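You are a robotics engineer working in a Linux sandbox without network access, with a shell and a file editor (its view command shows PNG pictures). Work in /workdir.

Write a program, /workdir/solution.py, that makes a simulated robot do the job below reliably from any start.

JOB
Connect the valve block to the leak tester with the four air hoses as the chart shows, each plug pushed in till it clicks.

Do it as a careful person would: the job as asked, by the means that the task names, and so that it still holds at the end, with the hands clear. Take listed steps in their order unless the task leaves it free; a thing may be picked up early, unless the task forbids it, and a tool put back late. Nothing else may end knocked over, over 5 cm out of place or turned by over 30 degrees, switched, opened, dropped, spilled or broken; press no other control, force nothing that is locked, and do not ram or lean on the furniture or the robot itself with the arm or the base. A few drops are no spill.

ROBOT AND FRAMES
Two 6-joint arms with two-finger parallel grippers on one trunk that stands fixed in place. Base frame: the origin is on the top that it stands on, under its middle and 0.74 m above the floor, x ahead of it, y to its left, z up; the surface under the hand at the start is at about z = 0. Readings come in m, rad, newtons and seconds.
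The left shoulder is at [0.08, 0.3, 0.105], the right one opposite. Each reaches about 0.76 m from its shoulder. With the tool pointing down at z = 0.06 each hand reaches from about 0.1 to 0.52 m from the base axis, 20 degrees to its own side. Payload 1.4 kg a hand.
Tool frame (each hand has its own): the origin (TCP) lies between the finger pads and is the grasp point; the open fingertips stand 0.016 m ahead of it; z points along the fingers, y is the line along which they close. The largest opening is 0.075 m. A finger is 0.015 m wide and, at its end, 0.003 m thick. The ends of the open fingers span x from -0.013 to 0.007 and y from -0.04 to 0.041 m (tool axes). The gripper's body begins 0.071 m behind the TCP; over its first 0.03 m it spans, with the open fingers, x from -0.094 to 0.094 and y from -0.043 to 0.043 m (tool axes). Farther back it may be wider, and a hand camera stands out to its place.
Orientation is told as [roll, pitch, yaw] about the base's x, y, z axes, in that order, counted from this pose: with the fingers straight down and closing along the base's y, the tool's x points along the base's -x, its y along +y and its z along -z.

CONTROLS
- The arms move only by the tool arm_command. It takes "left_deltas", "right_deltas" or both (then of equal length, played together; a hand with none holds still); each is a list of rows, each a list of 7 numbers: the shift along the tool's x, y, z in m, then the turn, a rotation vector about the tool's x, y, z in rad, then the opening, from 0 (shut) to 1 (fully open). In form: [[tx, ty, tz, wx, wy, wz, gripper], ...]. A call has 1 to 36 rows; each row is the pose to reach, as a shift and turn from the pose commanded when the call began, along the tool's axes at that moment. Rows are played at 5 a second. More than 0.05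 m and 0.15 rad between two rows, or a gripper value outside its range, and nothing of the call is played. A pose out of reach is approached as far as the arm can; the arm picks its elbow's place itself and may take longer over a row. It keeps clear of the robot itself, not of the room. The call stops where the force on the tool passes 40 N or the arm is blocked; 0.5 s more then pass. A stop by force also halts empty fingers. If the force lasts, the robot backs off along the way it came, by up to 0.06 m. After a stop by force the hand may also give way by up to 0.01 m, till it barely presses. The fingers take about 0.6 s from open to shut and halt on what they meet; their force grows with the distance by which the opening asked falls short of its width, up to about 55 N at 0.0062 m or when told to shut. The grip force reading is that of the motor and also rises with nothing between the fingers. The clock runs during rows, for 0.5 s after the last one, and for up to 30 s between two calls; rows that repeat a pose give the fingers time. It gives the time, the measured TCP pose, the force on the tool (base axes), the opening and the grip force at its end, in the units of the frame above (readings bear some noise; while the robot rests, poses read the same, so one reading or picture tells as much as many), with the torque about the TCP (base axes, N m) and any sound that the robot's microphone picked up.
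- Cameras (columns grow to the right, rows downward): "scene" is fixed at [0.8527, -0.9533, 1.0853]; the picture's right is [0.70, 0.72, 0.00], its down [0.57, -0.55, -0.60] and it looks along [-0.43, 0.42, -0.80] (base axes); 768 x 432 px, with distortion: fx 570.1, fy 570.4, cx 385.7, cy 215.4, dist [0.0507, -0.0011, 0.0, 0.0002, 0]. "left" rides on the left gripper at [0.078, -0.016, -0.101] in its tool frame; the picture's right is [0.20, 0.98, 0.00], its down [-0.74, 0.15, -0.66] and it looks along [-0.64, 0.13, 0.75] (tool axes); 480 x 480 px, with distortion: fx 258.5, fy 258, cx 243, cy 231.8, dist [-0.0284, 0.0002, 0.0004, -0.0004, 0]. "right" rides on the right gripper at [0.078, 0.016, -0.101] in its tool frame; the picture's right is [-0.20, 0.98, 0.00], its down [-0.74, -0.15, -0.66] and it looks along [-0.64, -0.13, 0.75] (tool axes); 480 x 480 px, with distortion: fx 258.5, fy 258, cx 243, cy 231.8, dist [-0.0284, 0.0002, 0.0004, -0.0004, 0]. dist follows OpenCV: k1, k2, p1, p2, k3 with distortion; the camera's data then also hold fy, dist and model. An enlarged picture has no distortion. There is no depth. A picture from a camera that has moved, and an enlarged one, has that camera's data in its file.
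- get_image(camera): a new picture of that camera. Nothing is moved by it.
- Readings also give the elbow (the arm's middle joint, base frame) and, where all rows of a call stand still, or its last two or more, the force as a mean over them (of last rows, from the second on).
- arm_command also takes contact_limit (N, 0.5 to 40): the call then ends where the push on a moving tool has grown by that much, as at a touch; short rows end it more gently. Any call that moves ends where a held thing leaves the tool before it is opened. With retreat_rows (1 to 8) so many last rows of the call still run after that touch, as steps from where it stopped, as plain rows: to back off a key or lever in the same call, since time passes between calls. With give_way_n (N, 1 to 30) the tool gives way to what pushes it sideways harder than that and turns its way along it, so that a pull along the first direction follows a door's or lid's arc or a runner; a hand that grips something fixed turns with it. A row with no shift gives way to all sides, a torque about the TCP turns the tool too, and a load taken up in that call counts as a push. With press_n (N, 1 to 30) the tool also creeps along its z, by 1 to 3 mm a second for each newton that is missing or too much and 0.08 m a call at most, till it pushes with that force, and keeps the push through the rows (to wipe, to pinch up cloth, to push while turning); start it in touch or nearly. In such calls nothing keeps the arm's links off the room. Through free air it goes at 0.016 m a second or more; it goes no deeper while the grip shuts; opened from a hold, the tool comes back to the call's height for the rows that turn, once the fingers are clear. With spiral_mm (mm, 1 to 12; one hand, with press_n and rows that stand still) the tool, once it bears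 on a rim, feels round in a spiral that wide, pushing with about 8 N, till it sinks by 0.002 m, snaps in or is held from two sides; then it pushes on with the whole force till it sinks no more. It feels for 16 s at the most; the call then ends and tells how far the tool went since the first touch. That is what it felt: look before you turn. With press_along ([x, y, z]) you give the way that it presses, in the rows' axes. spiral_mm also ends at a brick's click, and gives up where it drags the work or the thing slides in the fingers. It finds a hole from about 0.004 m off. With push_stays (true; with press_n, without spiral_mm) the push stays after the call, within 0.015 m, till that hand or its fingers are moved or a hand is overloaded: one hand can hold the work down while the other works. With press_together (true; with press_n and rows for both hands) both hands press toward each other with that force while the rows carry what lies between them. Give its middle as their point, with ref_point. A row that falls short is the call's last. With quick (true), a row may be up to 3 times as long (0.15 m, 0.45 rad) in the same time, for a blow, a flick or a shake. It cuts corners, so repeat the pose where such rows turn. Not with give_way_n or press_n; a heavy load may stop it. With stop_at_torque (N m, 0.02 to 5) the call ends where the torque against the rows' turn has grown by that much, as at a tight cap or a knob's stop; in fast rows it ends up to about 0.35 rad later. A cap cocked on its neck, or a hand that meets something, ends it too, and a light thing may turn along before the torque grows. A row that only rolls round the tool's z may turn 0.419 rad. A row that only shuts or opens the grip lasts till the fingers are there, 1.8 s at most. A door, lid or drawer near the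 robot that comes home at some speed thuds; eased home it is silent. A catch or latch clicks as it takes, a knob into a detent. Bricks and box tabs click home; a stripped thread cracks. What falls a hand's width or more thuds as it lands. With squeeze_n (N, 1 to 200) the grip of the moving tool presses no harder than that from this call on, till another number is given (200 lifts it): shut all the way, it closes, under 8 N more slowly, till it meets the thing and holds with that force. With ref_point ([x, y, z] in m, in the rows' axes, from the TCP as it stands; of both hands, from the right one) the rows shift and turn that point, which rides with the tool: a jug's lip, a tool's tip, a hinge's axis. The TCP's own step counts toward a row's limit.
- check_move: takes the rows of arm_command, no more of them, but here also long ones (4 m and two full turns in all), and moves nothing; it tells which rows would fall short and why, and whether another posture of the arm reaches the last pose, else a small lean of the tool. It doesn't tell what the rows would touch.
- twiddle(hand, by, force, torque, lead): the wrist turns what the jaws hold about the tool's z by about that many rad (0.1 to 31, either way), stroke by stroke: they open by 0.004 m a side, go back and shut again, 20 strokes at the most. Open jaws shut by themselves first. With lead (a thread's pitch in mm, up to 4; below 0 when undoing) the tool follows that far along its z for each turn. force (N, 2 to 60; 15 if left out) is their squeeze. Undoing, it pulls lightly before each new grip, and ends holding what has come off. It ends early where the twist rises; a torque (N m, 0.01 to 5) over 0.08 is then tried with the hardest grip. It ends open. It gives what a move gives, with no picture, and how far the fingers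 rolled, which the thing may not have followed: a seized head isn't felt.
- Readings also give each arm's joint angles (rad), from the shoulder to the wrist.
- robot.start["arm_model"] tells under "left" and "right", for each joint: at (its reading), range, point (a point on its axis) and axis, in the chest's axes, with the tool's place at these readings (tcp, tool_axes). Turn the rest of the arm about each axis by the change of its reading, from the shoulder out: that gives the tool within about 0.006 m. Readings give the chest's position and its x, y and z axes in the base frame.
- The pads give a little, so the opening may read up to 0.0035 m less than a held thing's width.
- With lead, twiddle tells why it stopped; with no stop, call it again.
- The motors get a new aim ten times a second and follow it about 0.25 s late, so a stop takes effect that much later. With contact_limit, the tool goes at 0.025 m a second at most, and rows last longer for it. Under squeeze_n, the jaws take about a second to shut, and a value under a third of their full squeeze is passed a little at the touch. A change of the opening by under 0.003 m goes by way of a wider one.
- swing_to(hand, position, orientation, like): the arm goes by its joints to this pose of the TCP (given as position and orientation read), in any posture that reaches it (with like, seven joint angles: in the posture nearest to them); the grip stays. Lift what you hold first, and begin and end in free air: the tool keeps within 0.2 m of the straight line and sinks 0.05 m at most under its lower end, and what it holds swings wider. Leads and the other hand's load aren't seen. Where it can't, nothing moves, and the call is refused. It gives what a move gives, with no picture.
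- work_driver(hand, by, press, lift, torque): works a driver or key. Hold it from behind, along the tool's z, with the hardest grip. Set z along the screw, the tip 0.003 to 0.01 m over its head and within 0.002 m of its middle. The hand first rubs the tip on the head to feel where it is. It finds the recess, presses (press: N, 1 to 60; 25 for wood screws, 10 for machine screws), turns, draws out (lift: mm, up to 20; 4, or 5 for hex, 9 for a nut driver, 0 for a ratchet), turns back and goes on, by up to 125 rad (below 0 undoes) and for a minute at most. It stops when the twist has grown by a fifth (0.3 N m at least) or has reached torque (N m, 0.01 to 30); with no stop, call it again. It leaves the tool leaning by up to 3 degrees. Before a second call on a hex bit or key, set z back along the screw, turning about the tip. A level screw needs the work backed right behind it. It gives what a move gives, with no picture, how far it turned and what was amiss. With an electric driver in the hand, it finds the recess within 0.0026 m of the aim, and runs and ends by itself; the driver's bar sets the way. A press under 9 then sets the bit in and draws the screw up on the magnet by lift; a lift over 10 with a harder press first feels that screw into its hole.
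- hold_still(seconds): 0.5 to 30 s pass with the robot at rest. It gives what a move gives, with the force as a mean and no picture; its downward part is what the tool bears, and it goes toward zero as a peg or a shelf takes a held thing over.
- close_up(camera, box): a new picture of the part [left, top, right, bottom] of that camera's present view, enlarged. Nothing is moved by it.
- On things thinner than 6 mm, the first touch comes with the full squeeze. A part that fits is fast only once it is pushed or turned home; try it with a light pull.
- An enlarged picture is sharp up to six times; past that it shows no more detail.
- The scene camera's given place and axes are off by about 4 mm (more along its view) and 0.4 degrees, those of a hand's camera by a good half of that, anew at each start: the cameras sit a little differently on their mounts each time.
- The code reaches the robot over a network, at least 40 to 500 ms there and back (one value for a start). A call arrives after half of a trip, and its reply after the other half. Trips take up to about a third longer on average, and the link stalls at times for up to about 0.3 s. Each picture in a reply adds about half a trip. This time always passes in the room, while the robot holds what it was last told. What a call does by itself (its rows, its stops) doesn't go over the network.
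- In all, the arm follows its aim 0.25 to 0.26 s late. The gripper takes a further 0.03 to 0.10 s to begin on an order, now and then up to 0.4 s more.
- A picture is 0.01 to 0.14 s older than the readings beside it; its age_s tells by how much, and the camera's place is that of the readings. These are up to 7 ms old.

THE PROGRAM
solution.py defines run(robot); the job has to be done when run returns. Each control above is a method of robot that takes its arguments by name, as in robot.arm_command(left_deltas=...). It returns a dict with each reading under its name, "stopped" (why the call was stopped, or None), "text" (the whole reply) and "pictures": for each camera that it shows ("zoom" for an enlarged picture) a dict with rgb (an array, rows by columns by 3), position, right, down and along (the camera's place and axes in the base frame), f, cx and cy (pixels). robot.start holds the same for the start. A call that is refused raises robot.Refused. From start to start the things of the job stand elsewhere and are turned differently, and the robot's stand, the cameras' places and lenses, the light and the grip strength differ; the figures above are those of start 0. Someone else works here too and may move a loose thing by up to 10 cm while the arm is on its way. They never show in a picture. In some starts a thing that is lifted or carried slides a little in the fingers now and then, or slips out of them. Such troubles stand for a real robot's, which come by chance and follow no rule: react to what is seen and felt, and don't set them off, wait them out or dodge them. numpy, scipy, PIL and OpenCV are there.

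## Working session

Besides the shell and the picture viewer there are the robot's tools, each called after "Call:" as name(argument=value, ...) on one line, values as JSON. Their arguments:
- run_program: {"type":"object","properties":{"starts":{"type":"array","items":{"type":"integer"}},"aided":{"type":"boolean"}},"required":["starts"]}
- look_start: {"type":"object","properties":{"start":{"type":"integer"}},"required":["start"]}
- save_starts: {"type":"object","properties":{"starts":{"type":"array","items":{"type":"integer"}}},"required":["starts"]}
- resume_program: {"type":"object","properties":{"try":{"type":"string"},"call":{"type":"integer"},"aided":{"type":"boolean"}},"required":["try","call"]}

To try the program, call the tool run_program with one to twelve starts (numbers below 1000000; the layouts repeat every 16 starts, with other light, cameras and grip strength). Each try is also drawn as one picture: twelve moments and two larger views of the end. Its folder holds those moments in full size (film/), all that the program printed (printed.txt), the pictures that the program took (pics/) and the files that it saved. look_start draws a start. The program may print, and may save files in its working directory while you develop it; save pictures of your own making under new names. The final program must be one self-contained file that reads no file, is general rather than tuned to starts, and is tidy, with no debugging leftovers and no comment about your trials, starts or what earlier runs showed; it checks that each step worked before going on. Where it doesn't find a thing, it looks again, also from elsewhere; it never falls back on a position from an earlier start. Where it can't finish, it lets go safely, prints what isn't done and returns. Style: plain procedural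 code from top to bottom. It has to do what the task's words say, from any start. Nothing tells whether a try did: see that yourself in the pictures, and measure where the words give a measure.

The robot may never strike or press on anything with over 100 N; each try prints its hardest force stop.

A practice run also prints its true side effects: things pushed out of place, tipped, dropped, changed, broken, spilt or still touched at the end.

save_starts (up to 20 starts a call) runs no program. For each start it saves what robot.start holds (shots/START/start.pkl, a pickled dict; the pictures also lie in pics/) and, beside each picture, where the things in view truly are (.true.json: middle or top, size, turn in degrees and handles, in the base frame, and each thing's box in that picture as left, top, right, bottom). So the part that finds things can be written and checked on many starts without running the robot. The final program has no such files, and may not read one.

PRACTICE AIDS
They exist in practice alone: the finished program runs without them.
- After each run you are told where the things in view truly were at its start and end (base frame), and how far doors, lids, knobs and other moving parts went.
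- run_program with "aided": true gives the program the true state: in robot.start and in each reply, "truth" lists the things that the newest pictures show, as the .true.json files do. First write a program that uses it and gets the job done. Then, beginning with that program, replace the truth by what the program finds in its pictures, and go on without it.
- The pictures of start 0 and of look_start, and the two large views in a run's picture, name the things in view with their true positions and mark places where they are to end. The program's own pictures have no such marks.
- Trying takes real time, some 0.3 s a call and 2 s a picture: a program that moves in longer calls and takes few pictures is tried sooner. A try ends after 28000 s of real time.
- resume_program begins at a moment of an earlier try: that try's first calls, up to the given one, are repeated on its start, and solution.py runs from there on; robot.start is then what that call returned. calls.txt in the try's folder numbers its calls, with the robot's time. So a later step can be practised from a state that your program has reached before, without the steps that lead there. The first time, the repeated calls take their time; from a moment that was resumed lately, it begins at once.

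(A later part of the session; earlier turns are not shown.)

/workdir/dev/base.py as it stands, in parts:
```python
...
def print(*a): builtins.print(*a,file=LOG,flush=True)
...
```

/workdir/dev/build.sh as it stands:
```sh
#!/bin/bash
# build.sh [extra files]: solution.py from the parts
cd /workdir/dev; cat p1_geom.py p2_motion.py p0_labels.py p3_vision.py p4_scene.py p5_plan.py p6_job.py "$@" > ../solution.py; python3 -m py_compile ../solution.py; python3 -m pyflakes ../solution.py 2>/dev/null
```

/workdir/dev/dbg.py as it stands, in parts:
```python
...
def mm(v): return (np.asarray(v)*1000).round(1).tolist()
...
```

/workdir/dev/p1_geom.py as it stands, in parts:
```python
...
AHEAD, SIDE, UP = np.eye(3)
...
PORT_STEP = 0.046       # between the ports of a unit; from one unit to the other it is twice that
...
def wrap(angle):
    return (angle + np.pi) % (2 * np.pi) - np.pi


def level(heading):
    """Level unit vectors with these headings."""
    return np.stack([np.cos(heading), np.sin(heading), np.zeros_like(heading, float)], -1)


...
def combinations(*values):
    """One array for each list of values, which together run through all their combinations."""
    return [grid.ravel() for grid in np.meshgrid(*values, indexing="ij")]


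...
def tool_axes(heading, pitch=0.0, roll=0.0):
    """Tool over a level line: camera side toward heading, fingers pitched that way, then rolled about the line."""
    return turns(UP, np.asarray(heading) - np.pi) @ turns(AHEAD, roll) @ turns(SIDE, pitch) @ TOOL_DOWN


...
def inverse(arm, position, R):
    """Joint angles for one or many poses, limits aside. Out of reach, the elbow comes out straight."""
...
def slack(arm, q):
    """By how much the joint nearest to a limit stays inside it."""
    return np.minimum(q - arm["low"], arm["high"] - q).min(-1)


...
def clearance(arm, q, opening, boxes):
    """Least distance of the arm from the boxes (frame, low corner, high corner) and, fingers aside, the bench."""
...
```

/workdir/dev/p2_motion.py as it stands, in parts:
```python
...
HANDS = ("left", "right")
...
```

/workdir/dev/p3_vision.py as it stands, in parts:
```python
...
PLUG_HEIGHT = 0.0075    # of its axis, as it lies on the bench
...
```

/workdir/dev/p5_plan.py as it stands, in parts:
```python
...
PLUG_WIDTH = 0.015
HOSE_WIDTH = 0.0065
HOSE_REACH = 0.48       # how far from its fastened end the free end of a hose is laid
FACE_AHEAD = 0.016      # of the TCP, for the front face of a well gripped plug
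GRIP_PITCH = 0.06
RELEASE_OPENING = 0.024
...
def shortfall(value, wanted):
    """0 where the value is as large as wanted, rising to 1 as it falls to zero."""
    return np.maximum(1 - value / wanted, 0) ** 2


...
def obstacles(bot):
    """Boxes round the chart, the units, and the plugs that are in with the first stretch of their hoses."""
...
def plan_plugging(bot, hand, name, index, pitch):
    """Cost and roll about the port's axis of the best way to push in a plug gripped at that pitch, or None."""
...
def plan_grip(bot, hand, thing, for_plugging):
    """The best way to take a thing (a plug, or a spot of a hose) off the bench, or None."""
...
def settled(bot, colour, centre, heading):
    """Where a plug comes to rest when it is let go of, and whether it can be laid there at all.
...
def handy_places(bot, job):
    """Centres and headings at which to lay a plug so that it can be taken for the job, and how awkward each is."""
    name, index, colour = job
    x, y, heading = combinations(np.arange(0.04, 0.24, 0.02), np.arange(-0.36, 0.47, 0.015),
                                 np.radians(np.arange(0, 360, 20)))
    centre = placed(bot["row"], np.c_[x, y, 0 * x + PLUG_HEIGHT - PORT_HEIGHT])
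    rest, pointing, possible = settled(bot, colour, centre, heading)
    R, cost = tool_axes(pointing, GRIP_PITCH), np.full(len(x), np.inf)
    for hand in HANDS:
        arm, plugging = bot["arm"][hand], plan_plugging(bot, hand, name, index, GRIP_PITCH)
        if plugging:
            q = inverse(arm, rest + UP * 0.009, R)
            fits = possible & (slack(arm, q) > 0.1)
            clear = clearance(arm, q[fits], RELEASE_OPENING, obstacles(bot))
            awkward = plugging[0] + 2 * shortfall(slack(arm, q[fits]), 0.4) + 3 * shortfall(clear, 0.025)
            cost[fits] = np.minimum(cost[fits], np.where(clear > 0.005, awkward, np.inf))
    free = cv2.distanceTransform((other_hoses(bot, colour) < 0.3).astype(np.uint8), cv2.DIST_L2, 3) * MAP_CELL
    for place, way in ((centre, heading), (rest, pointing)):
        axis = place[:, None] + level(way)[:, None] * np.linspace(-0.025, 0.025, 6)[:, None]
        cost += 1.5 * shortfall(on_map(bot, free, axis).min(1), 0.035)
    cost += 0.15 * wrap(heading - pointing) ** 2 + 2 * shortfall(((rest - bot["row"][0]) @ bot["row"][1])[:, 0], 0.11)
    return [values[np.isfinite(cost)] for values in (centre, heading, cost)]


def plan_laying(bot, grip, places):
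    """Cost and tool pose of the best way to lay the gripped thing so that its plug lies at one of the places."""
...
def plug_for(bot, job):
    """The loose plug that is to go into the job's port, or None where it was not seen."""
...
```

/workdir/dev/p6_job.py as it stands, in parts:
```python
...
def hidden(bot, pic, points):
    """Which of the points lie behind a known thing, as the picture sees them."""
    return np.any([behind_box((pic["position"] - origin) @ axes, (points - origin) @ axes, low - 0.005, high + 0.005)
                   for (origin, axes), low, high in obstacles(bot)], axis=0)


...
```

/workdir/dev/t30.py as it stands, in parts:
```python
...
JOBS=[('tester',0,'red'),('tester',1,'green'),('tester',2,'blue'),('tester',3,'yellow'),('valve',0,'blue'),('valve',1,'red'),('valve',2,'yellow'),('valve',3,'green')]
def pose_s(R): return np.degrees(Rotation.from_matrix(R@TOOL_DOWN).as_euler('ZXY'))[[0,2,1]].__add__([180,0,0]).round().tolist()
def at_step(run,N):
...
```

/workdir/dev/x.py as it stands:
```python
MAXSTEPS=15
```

View /workdir/start0/pics/000_scene.png

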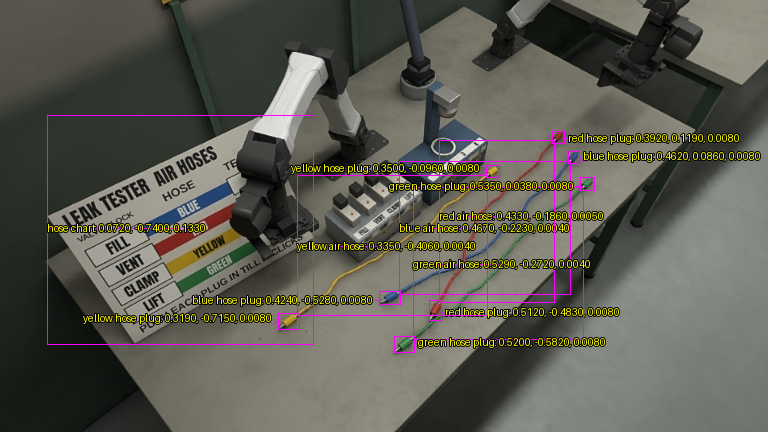

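```bash
cd /workdir/dev; cat > t31.py <<'E'
from t30 import *
run,N,*drop=sys.argv[1].split(':'); bot=at_step(run,int(N))
for k in drop: bot['done'].pop(('tester',int(k)-1))
print(bot['done'])
for job in [j for j in JOBS if j[:2] not in bot['done']]:
    plug=plug_for(bot,job)
    if plug is None: print(job,'none'); continue
    print(job,mm(plug['centre'][:2]),round(np.degrees(plug['heading'])))
    pl=handy_places(bot,job); o=np.argsort(pl[2])[:6]
    print('   handy',len(pl[2]),[(mm(pl[0][k][:2]),round(np.degrees(pl[1][k])),round(pl[2][k],2)) for k in o])
    for hand in HANDS:
        g=plan_grip(bot,hand,plug,True); p=plan_plugging(bot,hand,*job[:2],GRIP_PITCH)
        print('   ',hand,'direct',g and round(g['cost'],2),p and (round(p[0],2),round(np.degrees(p[1]))))
        g=plan_grip(bot,hand,plug,False); l=g and plan_laying(bot,g,pl)
        print('   ',hand,'move',g and (round(g['cost'],2),pose_s(g['pose'][1])),l and (round(l[0],2),mm(l[1][0]),pose_s(l[1][1])))
E
python3 t31.py 014_start34:6:4; python3 t31.py 014_start32:8
```

```text
{('valve', 2): 'yellow', ('valve', 1): 'red', ('valve', 3): 'green', ('valve', 0): 'blue'}
('tester', 0, 'red') [523.5, 87.7] 86
   handy 357 [([367.5, -305.3], 160, np.float64(0.87)), ([387.5, -305.2], 180, np.float64(0.96)), ([367.3, -260.3], 220, np.float64(0.97)), ([387.5, -305.2], 160, np.float64(0.98)), ([367.3, -260.3], 200, np.float64(1.0)), ([367.3, -260.3], 240, np.float64(1.04))]
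    left direct 0.44 None
    left move (np.float64(0.09), [266.0, 5.0, -5.0]) (np.float64(7.8), [421.2, -238.1, 33.4], [60.0, -24.0, 36.0])
    right direct None (np.float64(0.26), 12)
    right move None None
('tester', 1, 'green') [418.9, 155.8] 118
   handy 213 [([368.4, -500.3], 160, np.float64(0.7)), ([368.4, -500.3], 180, np.float64(0.7)), ([368.4, -500.3], 140, np.float64(0.73)), ([368.4, -500.3], 200, np.float64(0.74)), ([368.4, -500.3], 120, np.float64(0.81)), ([368.4, -500.3], 220, np.float64(0.81))]
    left direct 0.13 None
    left move (np.float64(0.12), [118.0, 0.0, 0.0]) (np.float64(3.35), [367.4, -221.6, 22.5], [200.0, 0.0, -36.0])
    right direct None (np.float64(0.16), 15)
    right move (np.float64(3.93), [318.0, 25.0, -30.0]) (np.float64(2.85), [363.9, -508.6, 22.3], [40.0, 25.0, -18.0])
('tester', 2, 'blue') [445.1, -24.1] 90
   handy 469 [([367.3, -260.3], 220, np.float64(0.69)), ([367.3, -260.3], 200, np.float64(0.7)), ([367.5, -305.3], 160, np.float64(0.73)), ([387.5, -305.2], 180, np.float64(0.77)), ([367.3, -260.3], 240, np.float64(0.77)), ([387.2, -245.2], 200, np.float64(0.78))]
    left direct 0.78 (np.float64(0.37), -35)
    left move (np.float64(0.24), [90.0, -15.0, 5.0]) (np.float64(1.84), [366.5, -5.9, 21.0], [120.0, -15.0, 0.0])
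    right direct None (np.float64(0.09), 15)
    right move (np.float64(2.7), [260.0, -15.0, -25.0]) (np.float64(1.98), [362.4, -5.9, 23.1], [280.0, -15.0, -18.0])
('tester', 3, 'yellow') none
{('valve', 0): 'blue', ('valve', 3): 'green', ('valve', 1): 'red', ('valve', 2): 'yellow'}
('tester', 0, 'red') [391.2, 82.9] 107
   handy 312 [([395.6, -327.1], 200, np.float64(0.5)), ([395.5, -312.1], 180, np.float64(0.51)), ([395.5, -312.1], 200, np.float64(0.51)), ([395.5, -312.1], 220, np.float64(0.57)), ([395.5, -312.1], 160, np.float64(0.65)), ([395.6, -327.1], 180, np.float64(0.66))]
    left direct 0.01 None
    left move (np.float64(0.0), [107.0, 0.0, 0.0]) (np.float64(3.03), [375.3, -256.4, 27.9], [220.0, 14.0, -36.0])
    right direct None (np.float64(0.3), 10)
    right move (np.float64(1.4), [287.0, -15.0, -25.0]) (np.float64(2.44), [376.9, -277.8, 27.2], [300.0, -1.0, 18.0])
('tester', 1, 'green') [506.2, 92.0] 120
   handy 185 [([376.3, -522.2], 160, np.float64(1.04)), ([376.3, -507.2], 140, np.float64(1.06)), ([376.3, -522.2], 180, np.float64(1.08)), ([376.3, -522.2], 140, np.float64(1.08)), ([376.3, -507.2], 160, np.float64(1.1)), ([376.3, -507.2], 120, np.float64(1.13))]
    left direct 1.03 None
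    left move (np.float64(0.19), [120.0, -15.0, 0.0]) (np.float64(5.17), [375.3, -228.6, 27.6], [200.0, -1.0, -36.0])
    right direct None (np.float64(0.19), 15)
    right move None None
('tester', 2, 'blue') [460.7, 31.8] 97
   handy 416 [([395.5, -312.1], 180, np.float64(0.38)), ([395.5, -312.1], 200, np.float64(0.39)), ([395.5, -312.1], 220, np.float64(0.46)), ([395.6, -327.1], 200, np.float64(0.51)), ([395.5, -312.1], 160, np.float64(0.52)), ([395.4, -297.1], 180, np.float64(0.54))]
    left direct 0.41 (np.float64(0.44), -38)
    left move (np.float64(0.13), [97.0, -10.0, 5.0]) (np.float64(2.64), [354.6, -13.9, 20.8], [100.0, -10.0, 0.0])
    right direct None (np.float64(0.11), 15)
    right move (np.float64(3.04), [277.0, -20.0, -30.0]) (np.float64(2.17), [377.5, -278.6, 27.6], [300.0, -6.0, 18.0])
('tester', 3, 'yellow') [304.9, 11.9] 111
   handy 453 [([375.4, -282.2], 200, np.float64(0.71)), ([375.4, -282.2], 180, np.float64(0.73)), ([375.4, -282.2], 220, np.float64(0.73)), ([375.4, -282.2], 160, np.float64(0.78)), ([375.4, -282.2], 240, np.float64(0.78)), ([375.4, -282.2], 140, np.float64(0.87))]
    left direct 0.59 (np.float64(0.27), -30)
    left move (np.float64(0.17), [111.0, -10.0, -5.0]) (np.float64(1.45), [355.5, 16.7, 20.8], [140.0, -10.0, 0.0])
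    right direct 1.03 (np.float64(0.09), 18)
    right move (np.float64(0.05), [291.0, -0.0, -5.0]) (np.float64(1.53), [349.5, 17.1, 22.2], [320.0, 0.0, -18.0])
```

```bash
cd /workdir/dev; cat t29.py; cat > t32.py <<'E'
from t30 import *
bot=at_step('014_start32',8)
for c in bot['map']: bot['map'][c]*=0
for hand in ('right',):
  for hd in (100,130,160,190):
    print(hand,'heading',hd,'  cols x', list(range(220,560,30)))
    for y in range(200,-330,-35):
        row=[]
        for x in range(220,560,30):
            t=dict(centre=np.array([x/1e3,y/1e3,PLUG_HEIGHT]),heading=np.radians(hd),width=PLUG_WIDTH,colour='red',behind=0)
            g=plan_grip(bot,hand,t,True); row.append('%4.1f'%g['cost'] if g else '   .')
        print('%5d'%y,' '.join(row))
E
python3 t32.py
```

```text
from lib import *
s=pickle.load(open('../shots/0/start.pkl','rb'))
bot={'arm':{h:arm_model(s,h) for h in HANDS},'row':(np.array([0.315,-0.3,0.045]),np.eye(3)),'done':{},'chart':None,'map':{c:np.zeros((10,10),np.float32) for c in COLOURS}}
ys=np.arange(-0.24,0.17,0.03)
for hand,hds in (('right',(110,135,160)),('left',(110,135))):
  for hd in hds:
    print(hand,hd,' '.join('%4d'%round(100*y) for y in ys))
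    for x in np.arange(0.31,0.56,0.03):
        r=[plan_grip(bot,hand,{'centre':np.array([x,y,0.0075]),'heading':np.radians(hd),'width':PLUG_WIDTH,'colour':'red'},True) for y in ys]
        print('   x=%.2f'%x,' '.join('%4.1f'%g['cost'] if g else '   -' for g in r))
right heading 100   cols x [220, 250, 280, 310, 340, 370, 400, 430, 460, 490, 520, 550]
  200    .    .    .    .    .    .    .    .    .    .    .    .
  165    .    .    .    .    .    .    .    .    .    .    .    .
  130    .    .    .  2.0  2.3    .    .    .    .    .    .    .
   95    .    .  1.5  1.5  1.7  2.3    .    .    .    .    .    .
   60  1.9  1.3  1.1  1.1  1.2  1.7  2.5    .    .    .    .    .
   25  1.7  1.9  2.6  1.8  0.9  1.3  2.2    .    .    .    .    .
  -10    .    .    .    .  1.5    .    .    .    .    .    .    .
  -45    .    .    .    .    .    .    .    .    .    .    .    .
  -80    .    .    .    .    .  1.5  1.5  1.4  1.5  2.4    .    .
 -115    .    .    .    .    .  1.1  0.8  0.6  0.6  0.6  1.1    .
 -150    .    .    .    .  2.4  0.2  0.1  0.0  0.1  0.2  0.5  0.9
 -185    .    .    .    .  2.3  0.1  0.0  0.0  0.0  0.0  0.1  0.2
 -220    .    .    .    .  2.3  0.1  0.0  0.0  0.0  0.0  0.1  0.2
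 -255    .    .    .    .  2.3  0.1  0.0  0.0  0.0  0.0  0.1  0.2
 -290    .    .    .    .  2.3  1.2  0.8  0.1  0.0  0.0  0.1  0.2
 -325    .    .    .    .    .    .    .  0.9  0.0  0.0  0.1  0.3
right heading 130   cols x [220, 250, 280, 310, 340, 370, 400, 430, 460, 490, 520, 550]
  200  0.4  0.6  1.1    .    .    .    .    .    .    .    .    .
  165  0.3  0.5  0.8  1.3    .    .    .    .    .    .    .    .
  130  0.2  0.2  0.5  0.8  1.5    .    .    .    .    .    .    .
   95  0.1  0.1  0.2  0.4  0.8  1.9    .    .    .    .    .    .
   60  0.0  0.0  0.1  0.2  0.5  1.4  2.5    .    .    .    .    .
   25  0.2  0.2  0.2  0.1  0.6  1.3  2.6    .    .    .    .    .
  -10  2.3  2.5  1.2  1.0  1.4    .    .    .    .    .    .    .
  -45    .    .    .    .    .    .    .    .    .    .    .    .
  -80    .    .    .    .    .  1.9  1.5  1.5  1.8  2.4    .    .
 -115    .    .    .    .  1.7  1.0  0.8  0.5  0.6  0.9  1.9    .
 -150    .    .    .    .  1.4  0.3  0.1  0.1  0.2  0.5  0.8  0.9
 -185    .    .    .    .  1.1  0.0  0.0  0.0  0.1  0.1  0.2  0.5
 -220    .    .    .    .  1.0  0.0  0.0  0.0  0.0  0.1  0.2  0.6
 -255    .    .    .    .  1.0  0.0  0.0  0.0  0.0  0.1  0.2  0.6
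 -290    .    .    .    .  1.2  0.9  0.4  0.1  0.0  0.1  0.3  0.8
 -325    .    .    .    .    .    .    .  0.3  0.0  0.1  0.4  1.0
right heading 160   cols x [220, 250, 280, 310, 340, 370, 400, 430, 460, 490, 520, 550]
  200  0.2  0.9  1.8    .    .    .    .    .    .    .    .    .
  165  0.2  0.6  1.2  2.5    .    .    .    .    .    .    .    .
  130  0.1  0.4  0.8  1.4    .    .    .    .    .    .    .    .
   95  0.1  0.2  0.5  0.9  1.8    .    .    .    .    .    .    .
   60  0.0  0.1  0.2  0.6  1.5  2.5    .    .    .    .    .    .
   25  0.0  0.0  0.1  0.5  1.6  2.8    .    .    .    .    .    .
  -10  0.2  0.1  0.1  0.7  1.9    .    .    .    .    .    .    .
  -45  2.0  2.3    .    .    .    .    .    .    .    .    .    .
  -80    .    .    .    .    .  1.6  2.0  2.1  2.6    .    .    .
 -115    .    .    .    .  1.7  1.0  0.9  0.8  1.3  2.3    .    .
 -150    .    .    .    .  1.1  0.3  0.2  0.5  0.7  1.0  1.3  2.0
 -185    .    .    .    .  0.5  0.0  0.1  0.1  0.2  0.4  0.8  1.7
 -220    .    .    .    .  0.3  0.0  0.0  0.0  0.1  0.3  0.9  1.9
 -255    .    .    .    .  0.1  0.0  0.0  0.0  0.1  0.3  1.1  2.3
 -290    .    .    .    .  0.3  0.2  0.2  0.0  0.1  0.4  1.4    .
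 -325    .    .    .    .    .    .  2.4  0.0  0.1  0.7  1.7    .
right heading 190   cols x [220, 250, 280, 310, 340, 370, 400, 430, 460, 490, 520, 550]
  200  0.9  2.7    .    .    .    .    .    .    .    .    .    .
  165  0.8  1.9    .    .    .    .    .    .    .    .    .    .
  130  0.6  1.3  2.6    .    .    .    .    .    .    .    .    .
   95  0.2  0.8  1.6    .    .    .    .    .    .    .    .    .
   60  0.1  0.4  1.1  2.0    .    .    .    .    .    .    .    .
   25  0.0  0.1  0.6  1.7    .    .    .    .    .    .    .    .
  -10  0.0  0.0  0.4  1.6    .    .    .    .    .    .    .    .
  -45  0.7  0.8  1.6  1.7    .    .    .    .    .    .    .    .
  -80    .    .    .  2.4    .  2.7  3.1    .    .    .    .    .
 -115    .    .    .    .  1.6  1.6  1.6  2.6    .    .    .    .
 -150    .    .    .    .  1.4  0.7  0.8  1.4  1.9  2.6    .    .
 -185    .    .    .    .  0.8  0.2  0.3  0.6  0.9  1.4    .    .
 -220    .    .    .    .  0.1  0.0  0.1  0.2  0.5  1.5    .    .
 -255    .    .    .    .  0.0  0.0  0.0  0.0  0.3  1.9    .    .
 -290    .    .    .    .  0.2  0.1  0.0  0.0  0.2  1.1    .    .
 -325    .    .    .    .    .    .  1.0  0.0  0.1  0.6  1.4    .
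```

```bash
cd /workdir/dev; python3 - <<'E'
s=open('p5_plan.py').read()
s=s.replace("x, y, heading = combinations(np.arange(0.04, 0.24, 0.02), np.arange(-0.36, 0.47, 0.015),","x, y, heading = combinations(np.arange(-0.04, 0.24, 0.02), np.arange(-0.36, 0.47, 0.015),")
s=s.replace("""    cost += 0.15 * wrap(heading - pointing) ** 2 + 2 * shortfall(((rest - bot["row"][0]) @ bot["row"][1])[:, 0], 0.11)
""","""    from_ports = np.hypot(np.maximum(x, 0), np.maximum(np.abs(y) - 4 * PORT_STEP, 0))
    cost += 0.15 * wrap(heading - pointing) ** 2 + 3 * shortfall(from_ports, 0.12)
""")
s=s.replace("HOSE_REACH = 0.48 ","HOSE_REACH = 0.5  ")
open('p5_plan.py','w').write(s)
E
python3 t31.py 014_start34:6:4; python3 t31.py 014_start32:8; ./st.sh 014_start33 014_start35
```

```text
{('valve', 2): 'yellow', ('valve', 1): 'red', ('valve', 3): 'green', ('valve', 0): 'blue'}
('tester', 0, 'red') [523.5, 87.7] 86
   handy 618 [([268.8, -590.7], 140, np.float64(0.31)), ([268.8, -590.7], 160, np.float64(0.32)), ([268.8, -590.7], 120, np.float64(0.33)), ([268.7, -575.7], 140, np.float64(0.34)), ([268.7, -575.7], 120, np.float64(0.35)), ([268.7, -575.7], 160, np.float64(0.37))]
    left direct 0.44 None
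    left move (np.float64(0.09), [266.0, 5.0, -5.0]) (np.float64(2.35), [259.6, -5.7, 25.4], [360.0, 19.0, 0.0])
    right direct None (np.float64(0.26), 12)
    right move None None
('tester', 1, 'green') [418.9, 155.8] 118
   handy 542 [([268.8, -590.7], 160, np.float64(0.18)), ([268.8, -590.7], 180, np.float64(0.18)), ([268.8, -605.7], 180, np.float64(0.21)), ([268.8, -605.7], 160, np.float64(0.21)), ([268.8, -590.7], 140, np.float64(0.21)), ([268.8, -590.7], 200, np.float64(0.23))]
    left direct 0.13 None
    left move (np.float64(0.12), [118.0, 0.0, 0.0]) (np.float64(3.16), [269.5, -32.3, 22.2], [180.0, 0.0, -18.0])
    right direct None (np.float64(0.16), 15)
    right move (np.float64(3.93), [318.0, 25.0, -30.0]) (np.float64(1.96), [259.9, -594.2, 22.3], [360.0, 25.0, -18.0])
('tester', 2, 'blue') [445.1, -24.1] 90
   handy 733 [([268.8, -590.7], 120, np.float64(0.13)), ([268.8, -590.7], 140, np.float64(0.14)), ([268.8, -590.7], 100, np.float64(0.16)), ([268.7, -575.7], 120, np.float64(0.17)), ([268.7, -575.7], 100, np.float64(0.19)), ([268.8, -590.7], 160, np.float64(0.19))]
    left direct 0.78 (np.float64(0.37), -35)
    left move (np.float64(0.24), [90.0, -15.0, 5.0]) (np.float64(0.74), [326.4, 23.9, 21.0], [120.0, -15.0, 0.0])
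    right direct None (np.float64(0.09), 15)
    right move (np.float64(2.7), [260.0, -15.0, -25.0]) (np.float64(0.79), [305.7, 10.1, 21.0], [300.0, -15.0, -0.0])
('tester', 3, 'yellow') none
{('valve', 0): 'blue', ('valve', 3): 'green', ('valve', 1): 'red', ('valve', 2): 'yellow'}
('tester', 0, 'red') [391.2, 82.9] 107
   handy 567 [([276.6, -597.6], 140, np.float64(0.41)), ([276.6, -582.6], 140, np.float64(0.41)), ([276.6, -582.6], 120, np.float64(0.42)), ([276.6, -597.6], 160, np.float64(0.43)), ([276.6, -597.6], 120, np.float64(0.43)), ([276.6, -582.6], 160, np.float64(0.44))]
    left direct 0.01 None
    left move (np.float64(0.0), [107.0, 0.0, 0.0]) (np.float64(2.25), [277.8, -25.9, 28.1], [120.0, -14.0, -18.0])
    right direct None (np.float64(0.3), 10)
    right move (np.float64(1.4), [287.0, -15.0, -25.0]) (np.float64(2.17), [272.8, -24.9, 25.1], [300.0, -1.0, -0.0])
('tester', 1, 'green') [506.2, 92.0] 120
   handy 498 [([276.6, -597.6], 160, np.float64(0.25)), ([276.6, -597.6], 180, np.float64(0.25)), ([276.6, -597.6], 140, np.float64(0.28)), ([276.6, -582.6], 160, np.float64(0.28)), ([276.6, -582.6], 180, np.float64(0.3)), ([276.6, -597.6], 200, np.float64(0.3))]
    left direct 1.03 None
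    left move (np.float64(0.19), [120.0, -15.0, 0.0]) (np.float64(3.3), [276.9, -49.3, 23.3], [160.0, -15.0, -36.0])
    right direct None (np.float64(0.19), 15)
    right move None None
('tester', 2, 'blue') [460.7, 31.8] 97
   handy 651 [([276.6, -597.6], 120, np.float64(0.2)), ([276.6, -582.6], 120, np.float64(0.2)), ([276.6, -597.6], 140, np.float64(0.21)), ([276.6, -582.6], 100, np.float64(0.22)), ([276.6, -582.6], 140, np.float64(0.22)), ([276.6, -597.6], 100, np.float64(0.23))]
    left direct 0.41 (np.float64(0.44), -38)
    left move (np.float64(0.13), [97.0, -10.0, 5.0]) (np.float64(1.0), [355.0, 16.3, 20.8], [120.0, -10.0, 0.0])
    right direct None (np.float64(0.11), 15)
    right move (np.float64(3.04), [277.0, -20.0, -30.0]) (np.float64(1.12), [351.5, 14.9, 23.2], [300.0, -20.0, -18.0])
('tester', 3, 'yellow') [304.9, 11.9] 111
   handy 1158 [([276.6, -597.6], 160, np.float64(0.18)), ([276.6, -597.6], 140, np.float64(0.19)), ([276.6, -582.6], 160, np.float64(0.2)), ([276.6, -582.6], 140, np.float64(0.2)), ([276.6, -597.6], 180, np.float64(0.21)), ([276.6, -597.6], 120, np.float64(0.24))]
    left direct 0.59 (np.float64(0.27), -30)
    left move (np.float64(0.17), [111.0, -10.0, -5.0]) (np.float64(0.4), [314.9, 46.2, 20.8], [120.0, -10.0, 0.0])
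    right direct 1.03 (np.float64(0.09), 18)
    right move (np.float64(0.05), [291.0, -0.0, -5.0]) (np.float64(0.4), [291.7, 49.5, 20.0], [320.0, 0.0, 0.0])
== 014_start33
 1 t3 b in l c0.01 (393,108,86) b00 [86 3 0]>-37 g P! P! P OK t=156 =95
 2 v1 b in r c0.40 (328,-605,257) b00 [242 3 5]>-12 g P! P! P OK t=287 =179
 3 v3 y in r c0.51 (414,-623,266) b00 [251 3 0]>-12 g P OK t=350 =214
 4 t4 y in l c0.11 (457,72,86) b00 [86 3 5]>-29 g P OK t=428 =257
 5 v2 r in r c0.91 (468,-693,261) b00 [246 3 -15]>-12 g P! P! P! P! P OK t=625 =400
 6 t2 g plug l c0.44 (449,21,117) b00 [118 -10 5]>394,-244,220,1,-36 g OK t=662 =416
 7 t2 g in r c0.78 (343,-201,197) b00 [187 3 15]>17 nosight FAIL t=678 =424
 8 t2 g in r c0.78 (343,-201,197) b00 [192 3 15]>17 nosight FAIL t=694 =432
 9 t1 r plug l c1.36 (546,-44,122) b00 [122 -35 5]>453,-216,100,-46,18 g OK t=738 =452
10 t1 r in r c0.90 (470,-214,156) b00 [156 3 5]>12 g g P OK t=808 =494
11 t2 g hose r c0.31 (385,-150,169) b04 [169 0 10]>440,-252,180,0,0 g OK t=848 =510
12 v4 g in r c1.60 (515,-300,204) b00 [219 3 -10]>-10 g P! P! P! P OK t=1012 =625
-------13 t2 g hose r c0.07 (389,-352,173) b06 [173 5 0]>456,-317,200,5,-18 g!0.0029 FAIL t=1113 =667
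-------14 t2 g hose r c0.05 (389,-355,168) b06 [168 5 0]>464,-356,140,5,18 g {heard: pop]} OK t=1212 =711
15 t2 g in r c0.22 (420,-318,184) b00 [184 3 0]>17 g g P OK t=1283 =757
== 014_start35
 1 t3 b in l c0.01 (333,124,88) b00 [88 3 0]>-37 g P OK t=77 =51
 2 v2 r in r c0.16 (432,-555,264) b00 [254 3 0]>-12 g P OK t=133 =92
 3 v1 b in r c0.02 (297,-620,227) b00 [227 3 0]>-12 g P OK t=191 =137
 4 v3 y in r c0.83 (504,-614,270) b00 [255 3 -15]>-12 g g P OK t=253 =183
 5 v4 g in r c0.21 (516,-469,278) b00 [268 3 -5]>-10 g P OK t=306 =222
 6 t4 y in l c1.23 (380,-20,122) b00 [107 3 15]>-27 g P! P! P! P OK t=428 =338
 7 t1 r plug l c0.10 (433,46,109) b00 [109 -5 0]>375,-243,200,-5,-36 g OK t=460 =356
 8 t2 g plug l c0.17 (477,126,105) b00 [105 -5 0]>375,-243,200,-5,-36 g OK t=492 =374
 9 t2 g in r c2.62 (359,-183,193) b00 [193 3 20]>14 g g noplug FAIL t=518 =392
10 t2 g hose r c0.21 (400,-174,189) b04 [189 -5 5]>456,-252,200,-5,0 g OK t=544 =408
11 t2 g in r c0.18 (422,-216,189) b00 [184 3 5]>14 g g P OK t=600 =460
-12 t1 r in r c4.01 (504,-313,285) b00 [285 3 0]>10 nosight FAIL t=619 =471
--13 t1 r plug l c2.40 (332,-118,206) b00 [186 -5 -10]>414,-227,220,6,-36 nosight FAIL t=655 =487
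--14 t1 r hose r c2.89 (460,-76,177) b14 [167 -20 15]>567,-248,200,-20,0 g!0.0017 FAIL t=706 =510
------15 t1 r in r c0.01 (458,-392,241) b00 [242 3 -0]>10 nosight FAIL t=774 =542
```

```bash
cd /workdir/dev; cat > t33.py <<'E'
from t30 import *
run,N,*drop=sys.argv[1].split(':'); bot=at_step(run,int(N))
for k in drop: bot['done'].pop(('tester',int(k)-1))
job=[j for j in JOBS if j[0]=='tester' and j[2][0]==sys.argv[2]][0]
c,h,cost=handy_places(bot,job); L=(c-bot['row'][0])@bot['row'][1]+[.315,-.3,0]
xs=np.unique(L[:,0].round(3)); print('     ',' '.join('%8d'%(x*1000) for x in xs))
for y in np.unique(L[:,1].round(3))[::-1][::2]:
    if y<-0.35: break
    row=[]
    for x in xs:
        m=(abs(L[:,0]-x)<1e-3)&(abs(L[:,1]-y)<1e-3)
        row.append('%4.1f/%3d'%(cost[m].min(),round(np.degrees(h[m][cost[m].argmin()]))) if m.any() else '       .')
    print('%5d'%(y*1000),' '.join(row))
E
python3 t33.py 014_start32:8 g; python3 t33.py 014_start32:8 r
```

```text
           275      295      315      335      355      375      395      415      435      455
  -30  3.4/120        .        .        .        .        .        .        .        .        .
  -60  2.3/160        .        .        .        .        .        .        .        .        .
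  -90  3.6/200  4.5/140        .        .        .        .        .        .        .        .
 -255        .        .        .        .        .        .        .        .        .  5.9/160
           275      295      315      335      355      375      395      415      435      455
   45  2.8/200        .        .        .        .        .        .        .        .        .
   15  3.3/100        .        .        .        .        .        .        .        .        .
  -15  2.0/120  4.8/120        .        .        .        .        .        .        .        .
  -45  3.1/140  4.0/120        .        .        .        .        .        .        .        .
 -240        .        .        .        .  3.7/200  3.4/180        .        .        .        .
 -270        .        .        .        .  3.0/200  1.7/200  2.8/180  3.3/160  3.6/140  4.7/120
 -300        .        .        .        .  2.0/200  1.1/200  1.2/180  1.8/180  2.3/180  4.4/160
 -330        .        .        .        .  2.2/220  1.1/200  0.8/200  1.3/200  3.2/200        .
```

```bash
cd /workdir/dev; cat > t34.py <<'E'
from t30 import *
bot=at_step('014_start32',8); job=('tester',1,'green')
c=np.array([[.30,.06,.0075],[.28,.04,.0075],[.42,-.2,.0075],[.44,-.22,.0075]]); h=np.radians([150,150,170,170.])
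rest,po,poss=settled(bot,'green',c,h); print(mm(rest),np.degrees(po),poss)
arm=bot['arm']['right']; q=inverse(arm,rest+UP*0.009,tool_axes(po,GRIP_PITCH)); print(q.round(2),slack(arm,q),clearance(arm,q,RELEASE_OPENING,obstacles(bot)))
for b in obstacles(bot): print(mm(b[0][0]),b[1],b[2],clearance(arm,q,RELEASE_OPENING,[b]).round(3))
print(arm['low'],arm['high'])
E
python3 t34.py
```

```text
[[296.8, 79.4, 7.5], [274.8, 63.4, 7.5], [439.5, -148.6, 7.5], [468.4, -172.9, 7.5]] [157.21755814 163.56652717 175.46358131 166.89189095] [ True  True  True  True]
[[0.9  0.81 1.14 1.21 1.51 1.29]
 [0.92 0.71 1.3  1.15 1.51 1.2 ]
 [0.33 0.81 1.13 1.25 1.55 0.41]
 [0.24 0.9  0.97 1.32 1.54 0.47]] [0.31008625 0.37119611 0.26653433 0.19645655] [-0.02547338 -0.00879052 -0.02130574 -0.01496004]
[315.9, -412.4, 45.0] [-0.11 -0.1  -0.05] [0.    0.1   0.037] [0.028 0.028 0.028 0.028]
[315.9, -412.4, 45.0] [-0.105 -0.085  0.   ] [-0.028  0.085  0.06 ] [0.028 0.028 0.028 0.028]
[315.9, -412.4, 45.0] [-0.105 -0.085  0.   ] [-0.073  0.085  0.086] [0.028 0.028 0.028 0.023]
[315.0, -182.4, 45.0] [-0.11 -0.1  -0.05] [0.    0.1   0.037] [0.028 0.028 0.028 0.028]
[315.0, -182.4, 45.0] [-0.11  -0.018  0.   ] [-0.09   0.018  0.204] [-0.024 -0.009 -0.017 -0.004]
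[315.0, -182.4, 45.0] [-0.11  -0.022  0.153] [-0.036  0.022  0.204] [-0.025 -0.009 -0.021 -0.015]
[316.2, -481.4, 45.0] [ 0.     -0.0075 -0.0075] [0.045  0.0075 0.0075] [0.028 0.028 0.028 0.028]
[316.2, -481.4, 45.0] [ 0.045 -0.005 -0.015] [0.085 0.005 0.003] [0.028 0.028 0.028 0.028]
[315.6, -343.4, 45.0] [ 0.     -0.0075 -0.0075] [0.045  0.0075 0.0075] [0.028 0.028 0.028 0.028]
[315.6, -343.4, 45.0] [ 0.045 -0.005 -0.015] [0.085 0.005 0.003] [0.028 0.028 0.028 0.028]
[316.0, -435.4, 45.0] [ 0.     -0.0075 -0.0075] [0.045  0.0075 0.0075] [0.028 0.028 0.028 0.028]
[316.0, -435.4, 45.0] [ 0.045 -0.005 -0.015] [0.085 0.005 0.003] [0.028 0.028 0.028 0.028]
[315.8, -389.4, 45.0] [ 0.     -0.0075 -0.0075] [0.045  0.0075 0.0075] [0.028 0.028 0.028 0.028]
[315.8, -389.4, 45.0] [ 0.045 -0.005 -0.015] [0.085 0.005 0.003] [0.028 0.028 0.028 0.028]
[102.0, -746.0, 115.0] [-0.21  -0.171  0.   ] [0.21  0.129 0.02 ] [0.028 0.028 0.028 0.028]
[-2.56809 -1.52089  0.58    -1.52089  0.04991 -2.04449] [3.00442 2.04449 3.03933 1.52089 3.09169 2.04449]
```

```bash
cd /workdir/dev; python3 - <<'E'
s=open('p5_plan.py').read()
a=s.index("    R, cost = tool_axes(pointing, GRIP_PITCH), np.full(len(x), np.inf)")
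b=s.index("    free = cv2.distanceTransform")
s=s[:a]+'''    cost, boxes = np.full(len(x), np.inf), obstacles(bot)
    for hand in HANDS:
        arm, plugging = bot["arm"][hand], plan_plugging(bot, hand, name, index, GRIP_PITCH)
        for roll in (0, -0.2, 0.2) if plugging else ():
            q = inverse(arm, rest + UP * 0.009, tool_axes(pointing, GRIP_PITCH, roll))
            fits = possible & (slack(arm, q) > 0.1)
            clear = clearance(arm, q[fits], RELEASE_OPENING, boxes)
            awkward = plugging[0] + (roll / 0.4) ** 2 + 2 * shortfall(slack(arm, q[fits]), 0.35) \\
                + 3 * shortfall(clear, 0.025)
            cost[fits] = np.minimum(cost[fits], np.where(clear > 0, awkward, np.inf))
    cost += 3 * np.mean([hidden(bot, bot["robot"].start["pictures"]["scene"], rest + shift)
                         for shift in level(np.arange(4) * np.pi / 2) * 0.025], axis=0)
'''+s[b:]
open('p5_plan.py','w').write(s)
E
time python3 t33.py 014_start32:8 g; python3 t33.py 014_start32:8 r;python3 t31.py 014_start34:6:4 | grep -v handy; python3 t31.py 014_start32:8 | grep -v handy
```

```text
           275      295      315      335      355      375      395      415      435      455      475      495      515
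  135  2.2/140        .        .        .        .        .        .        .        .        .        .        .        .
  105  1.6/140        .        .        .        .        .        .        .        .        .        .        .        .
   75  1.2/160  2.9/160        .        .        .        .        .        .        .        .        .        .        .
   45  1.0/200  2.6/200        .        .        .        .        .        .        .        .        .        .        .
   15  1.8/100  3.8/160        .        .        .        .        .        .        .        .        .        .        .
  -15  2.5/120  4.1/120        .        .        .        .        .        .        .        .        .        .        .
  -45  3.5/140  4.6/120  6.4/120        .        .        .        .        .        .        .        .        .        .
  -75  4.4/180  6.3/140  6.6/120        .        .        .        .        .        .        .        .        .        .
 -105  8.6/200  8.3/160        .        .        .        .        .        .        .        .        .        .        .
 -180        .        .        .        .  6.4/160        .        .        .        .        .        .        .        .
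 -210        .        .        .        .  5.6/200  5.1/160        .        .        .        .        .  5.2/140        .
 -240        .        .        .        .  3.8/220  3.5/200  3.8/160  3.6/120  4.1/120  4.1/160  4.1/160  5.1/140        .
 -270        .        .        .        .        .        .        .        .  2.5/100  3.9/160  4.5/140        .        .
 -300        .        .        .        .        .        .        .        .        .  4.1/140  3.7/100        .        .
 -330        .        .        .        .        .        .        .        .        .        .  3.6/ 80        .        .
           275      295      315      335      355      375      395      415      435      455      475      495
   60        .        .        .  3.0/140        .        .        .        .        .        .        .        .
   30  3.3/220  3.8/200  2.9/140  2.4/120        .        .        .        .        .        .        .        .
    0  3.5/120  4.9/160  5.1/140  4.1/100        .        .        .        .        .        .        .        .
  -30  3.2/120  5.6/120  6.7/160        .        .        .        .        .        .        .        .        .
  -60  6.9/140  6.4/120  7.0/120        .        .        .        .        .        .        .        .        .
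 -165        .        .        .        .  6.5/140  6.3/140        .        .        .        .        .        .
 -195        .        .        .        .  5.7/160  4.8/140  4.7/140        .        .        .        .        .
 -225        .        .        .        .  4.0/180  3.6/180  3.4/140  4.0/120  5.1/120  5.3/160  5.2/100  4.3/140
 -255        .        .        .        .  2.2/200  1.8/180  2.6/180  2.5/140  2.9/140  3.7/140  4.2/160  4.8/140
 -285        .        .        .        .  1.9/200  1.2/200  1.8/180  2.1/180  2.1/140  2.9/120  4.8/120        .
 -315        .        .        .        .  2.0/200  1.1/200  0.8/180  1.4/200  2.3/200  3.6/220  6.0/160        .
 -345        .        .        .        .        .        .        .  2.0/200  3.9/180  5.1/180        .        .
{('valve', 2): 'yellow', ('valve', 1): 'red', ('valve', 3): 'green', ('valve', 0): 'blue'}
('tester', 0, 'red') [523.5, 87.7] 86
    left direct 0.44 None
    left move (np.float64(0.09), [266.0, 5.0, -5.0]) (np.float64(1.98), [290.7, 61.1, 27.6], [260.0, 19.0, 18.0])
    right direct None (np.float64(0.26), 12)
    right move None None
('tester', 1, 'green') [418.9, 155.8] 118
    left direct 0.13 None
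    left move (np.float64(0.12), [118.0, 0.0, 0.0]) (np.float64(1.42), [269.1, 8.2, 20.0], [160.0, 0.0, 0.0])
    right direct None (np.float64(0.16), 15)
    right move (np.float64(3.93), [318.0, 25.0, -30.0]) (np.float64(1.41), [260.2, 14.2, 20.2], [320.0, 25.0, 0.0])
('tester', 2, 'blue') [445.1, -24.1] 90
    left direct 0.78 (np.float64(0.37), -35)
    left move (np.float64(0.24), [90.0, -15.0, 5.0]) (np.float64(0.69), [326.4, 23.9, 21.0], [120.0, -15.0, 0.0])
    right direct None (np.float64(0.09), 15)
    right move (np.float64(2.7), [260.0, -15.0, -25.0]) (np.float64(0.75), [305.7, 10.1, 21.0], [300.0, -15.0, -0.0])
('tester', 3, 'yellow') none
{('valve', 0): 'blue', ('valve', 3): 'green', ('valve', 1): 'red', ('valve', 2): 'yellow'}
('tester', 0, 'red') [391.2, 82.9] 107
    left direct 0.01 None
    left move (np.float64(0.0), [107.0, 0.0, 0.0]) (np.float64(1.77), [316.6, 45.5, 20.0], [140.0, 0.0, 0.0])
    right direct None (np.float64(0.3), 10)
    right move (np.float64(1.4), [287.0, -15.0, -25.0]) (np.float64(1.85), [311.6, 44.7, 23.1], [320.0, -15.0, -18.0])
('tester', 1, 'green') [506.2, 92.0] 120
    left direct 1.03 None
    left move (np.float64(0.19), [120.0, -15.0, 0.0]) (np.float64(1.66), [274.8, 62.2, 21.0], [160.0, -15.0, 0.0])
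    right direct None (np.float64(0.19), 15)
    right move None None
('tester', 2, 'blue') [460.7, 31.8] 97
    left direct 0.41 (np.float64(0.44), -38)
    left move (np.float64(0.13), [97.0, -10.0, 5.0]) (np.float64(0.88), [355.0, 16.3, 20.8], [120.0, -10.0, 0.0])
    right direct None (np.float64(0.11), 15)
    right move (np.float64(3.04), [277.0, -20.0, -30.0]) (np.float64(1.0), [351.5, 14.9, 23.2], [300.0, -20.0, -18.0])
('tester', 3, 'yellow') [304.9, 11.9] 111
    left direct 0.59 (np.float64(0.27), -30)
    left move (np.float64(0.17), [111.0, -10.0, -5.0]) (np.float64(0.4), [314.9, 46.2, 20.8], [120.0, -10.0, 0.0])
    right direct 1.03 (np.float64(0.09), 18)
    right move (np.float64(0.05), [291.0, -0.0, -5.0]) (np.float64(0.4), [291.7, 49.5, 20.0], [320.0, 0.0, 0.0])
real	0m5.953s
user	0m5.870s
sys	0m0.280s
```

```bash
cd /workdir/dev; ./build.sh dbg.py x.py
```

```text
(no output)
```

Call:
run_program(starts=[32,34,36,37], aided=true)

```text
start 32: the program ran to its end; ended at 621 s after 464 calls; force stops 0; side effects: none; picture: runs/015_start32/film.png
truly, at the start (base frame, m): blue air hose middle [0.467, -0.223, 0.004]; blue hose plug middle [0.424, -0.528, 0.008], turned 178.0 degrees; blue hose plug middle [0.462, 0.086, 0.008], turned -157.0 degrees; red air hose middle [0.433, -0.186, 0.005]; red hose plug middle [0.512, -0.483, 0.008], turned 41.0 degrees; red hose plug middle [0.392, 0.119, 0.008], turned -171.0 degrees; yellow air hose middle [0.335, -0.406, 0.004]; yellow hose plug middle [0.319, -0.715, 0.008], turned -179.0 degrees; yellow hose plug middle [0.35, -0.096, 0.008], turned -180.0 degrees; green air hose middle [0.529, -0.272, 0.004]; green hose plug middle [0.52, -0.582, 0.008], turned -165.0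 degrees; green hose plug middle [0.535, 0.038, 0.008], turned -164.0 degrees; hose chart middle [0.072, -0.74, 0.133], turned 83.0 degrees
truly, at the end (base frame, m): blue air hose middle [0.468, -0.321, 0.023]; blue hose plug middle [0.325, -0.484, 0.045], turned -91.0 degrees; blue hose plug middle [0.325, -0.162, 0.045], turned 91.0 degrees; red air hose middle [0.472, -0.319, 0.019]; red hose plug middle [0.325, -0.438, 0.045], turned -94.0 degrees; red hose plug middle [0.325, -0.254, 0.045], turned -87.0 degrees; yellow air hose middle [0.475, -0.264, 0.022]; yellow hose plug middle [0.325, -0.392, 0.045], turned -91.0 degrees; yellow hose plug middle [0.325, -0.116, 0.045], turned 91.0 degrees; green air hose middle [0.482, -0.29, 0.024]; green hose plug middle [0.325, -0.346, 0.045], turned 95.0 degrees; green hose plug middle [0.325, -0.208, 0.045], turned -89.0 degrees
All four hoses are connected.

start 34: the program ran to its end; ended at 506 s after 417 calls; force stops 0; side effects: none; picture: runs/015_start34/film.png
truly, at the start (base frame, m): blue air hose middle [0.472, -0.346, 0.004]; blue hose plug middle [0.46, -0.655, 0.008], turned -176.0 degrees; blue hose plug middle [0.472, -0.037, 0.008], turned 178.0 degrees; red air hose middle [0.503, -0.198, 0.005]; red hose plug middle [0.424, -0.498, 0.008], turned 139.0 degrees; red hose plug middle [0.53, 0.108, 0.008], turned -165.0 degrees; yellow air hose middle [0.381, -0.268, 0.004]; yellow hose plug middle [0.398, -0.577, 0.008], turned -173.0 degrees; yellow hose plug middle [0.362, 0.042, 0.008], turned -173.0 degrees; green air hose middle [0.535, -0.135, 0.005]; green hose plug middle [0.579, -0.438, 0.008], turned -171.0 degrees; green hose plug middle [0.418,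 0.148, 0.008], turned 19.0 degrees; hose chart middle [-0.011, -0.711, 0.133], turned 94.0 degrees
truly, at the end (base frame, m): blue air hose middle [0.468, -0.329, 0.024]; blue hose plug middle [0.325, -0.484, 0.045], turned -91.0 degrees; blue hose plug middle [0.325, -0.162, 0.045], turned -92.0 degrees; red air hose middle [0.479, -0.345, 0.024]; red hose plug middle [0.325, -0.438, 0.045], turned -93.0 degrees; red hose plug middle [0.325, -0.254, 0.045], turned -90.0 degrees; yellow air hose middle [0.474, -0.246, 0.02]; yellow hose plug middle [0.325, -0.392, 0.045], turned -91.0 degrees; yellow hose plug middle [0.325, -0.116, 0.045], turned 90.0 degrees; green air hose middle [0.478, -0.273, 0.021]; green hose plug middle [0.325, -0.346, 0.045], turned 92.0 degrees; green hose plug middle [0.325, -0.208, 0.045], turned 90.0 degrees
All four hoses are connected.

start 36: the program ran to its end; ended at 753 s after 430 calls; force stops 0; side effects: red hose a on the floor; red hose b on the floor; picture: runs/015_start36/film.png
truly, at the start (base frame, m): blue air hose middle [0.419, -0.246, 0.004]; blue hose plug middle [0.448, -0.554, 0.008], turned -171.0 degrees; blue hose plug middle [0.39, 0.063, 0.008], turned -169.0 degrees; red air hose middle [0.575, -0.341, 0.004]; red hose plug middle [0.58, -0.652, 0.008], turned -178.0 degrees; red hose plug middle [0.572, -0.032, 0.008], turned -177.0 degrees; yellow air hose middle [0.352, -0.441, 0.004]; yellow hose plug middle [0.345, -0.75, 0.008], turned -177.0 degrees; yellow hose plug middle [0.357, -0.13, 0.008], turned -178.0 degrees; green air hose middle [0.481, -0.391, 0.004]; green hose plug middle [0.457, -0.7, 0.008], turned 180.0 degrees; green hose plug middle [0.504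, -0.082, 0.008], turned -179.0 degrees; hose chart middle [0.084, -0.735, 0.133], turned 93.0 degrees
truly, at the end (base frame, m): blue air hose middle [0.468, -0.329, 0.021]; blue hose plug middle [0.325, -0.484, 0.045], turned -91.0 degrees; blue hose plug middle [0.325, -0.162, 0.045], turned 90.0 degrees; red air hose middle [0.687, 0.05, -0.736]; red hose plug middle [0.533, -0.039, -0.732], turned 171.0 degrees; yellow air hose middle [0.474, -0.246, 0.022]; yellow hose plug middle [0.325, -0.392, 0.045], turned -91.0 degrees; yellow hose plug middle [0.325, -0.116, 0.045], turned 91.0 degrees; green air hose middle [0.482, -0.293, 0.024]; green hose plug middle [0.325, -0.346, 0.045], turned 92.0 degrees; green hose plug middle [0.325, -0.208, 0.045], turned 89.0 degrees
Not done: the red hose is not in port 1 of the tester.
Not done: the red hose is not in port VENT of the valve.

start 37: the program ran to its end; ended at 618 s after 423 calls; force stops 0; side effects: red hose a on the floor; red hose b on the floor; picture: runs/015_start37/film.png
truly, at the start (base frame, m): blue air hose middle [0.35, -0.232, 0.004]; blue hose plug middle [0.341, -0.542, 0.008], turned -178.0 degrees; blue hose plug middle [0.361, 0.078, 0.008], turned -176.0 degrees; red air hose middle [0.58, -0.381, 0.004]; red hose plug middle [0.589, -0.691, 0.008], turned -177.0 degrees; red hose plug middle [0.573, -0.071, 0.008], turned -176.0 degrees; yellow air hose middle [0.391, -0.301, 0.004]; yellow hose plug middle [0.35, -0.608, 0.008], turned 176.0 degrees; yellow hose plug middle [0.431, 0.007, 0.008], turned 176.0 degrees; green air hose middle [0.479, -0.324, 0.004]; green hose plug middle [0.466, -0.633, 0.008], turned -178.0 degrees; green hose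 plug middle [0.492, -0.014, 0.008], turned -177.0 degrees
truly, at the end (base frame, m): blue air hose middle [0.468, -0.332, 0.021]; blue hose plug middle [0.325, -0.484, 0.045], turned -89.0 degrees; blue hose plug middle [0.325, -0.162, 0.045], turned 90.0 degrees; red air hose middle [0.703, -0.532, -0.736]; red hose plug middle [0.569, -0.43, -0.731], turned 71.0 degrees; yellow air hose middle [0.475, -0.243, 0.022]; yellow hose plug middle [0.326, -0.392, 0.045], turned -92.0 degrees; yellow hose plug middle [0.325, -0.116, 0.045], turned 90.0 degrees; green air hose middle [0.482, -0.293, 0.024]; green hose plug middle [0.325, -0.346, 0.045], turned -92.0 degrees; green hose plug middle [0.325, -0.208, 0.045], turned -91.0 degrees
Not done: the red hose is not in port 1 of the tester.
Not done: the red hose is not in port VENT of the valve.
```

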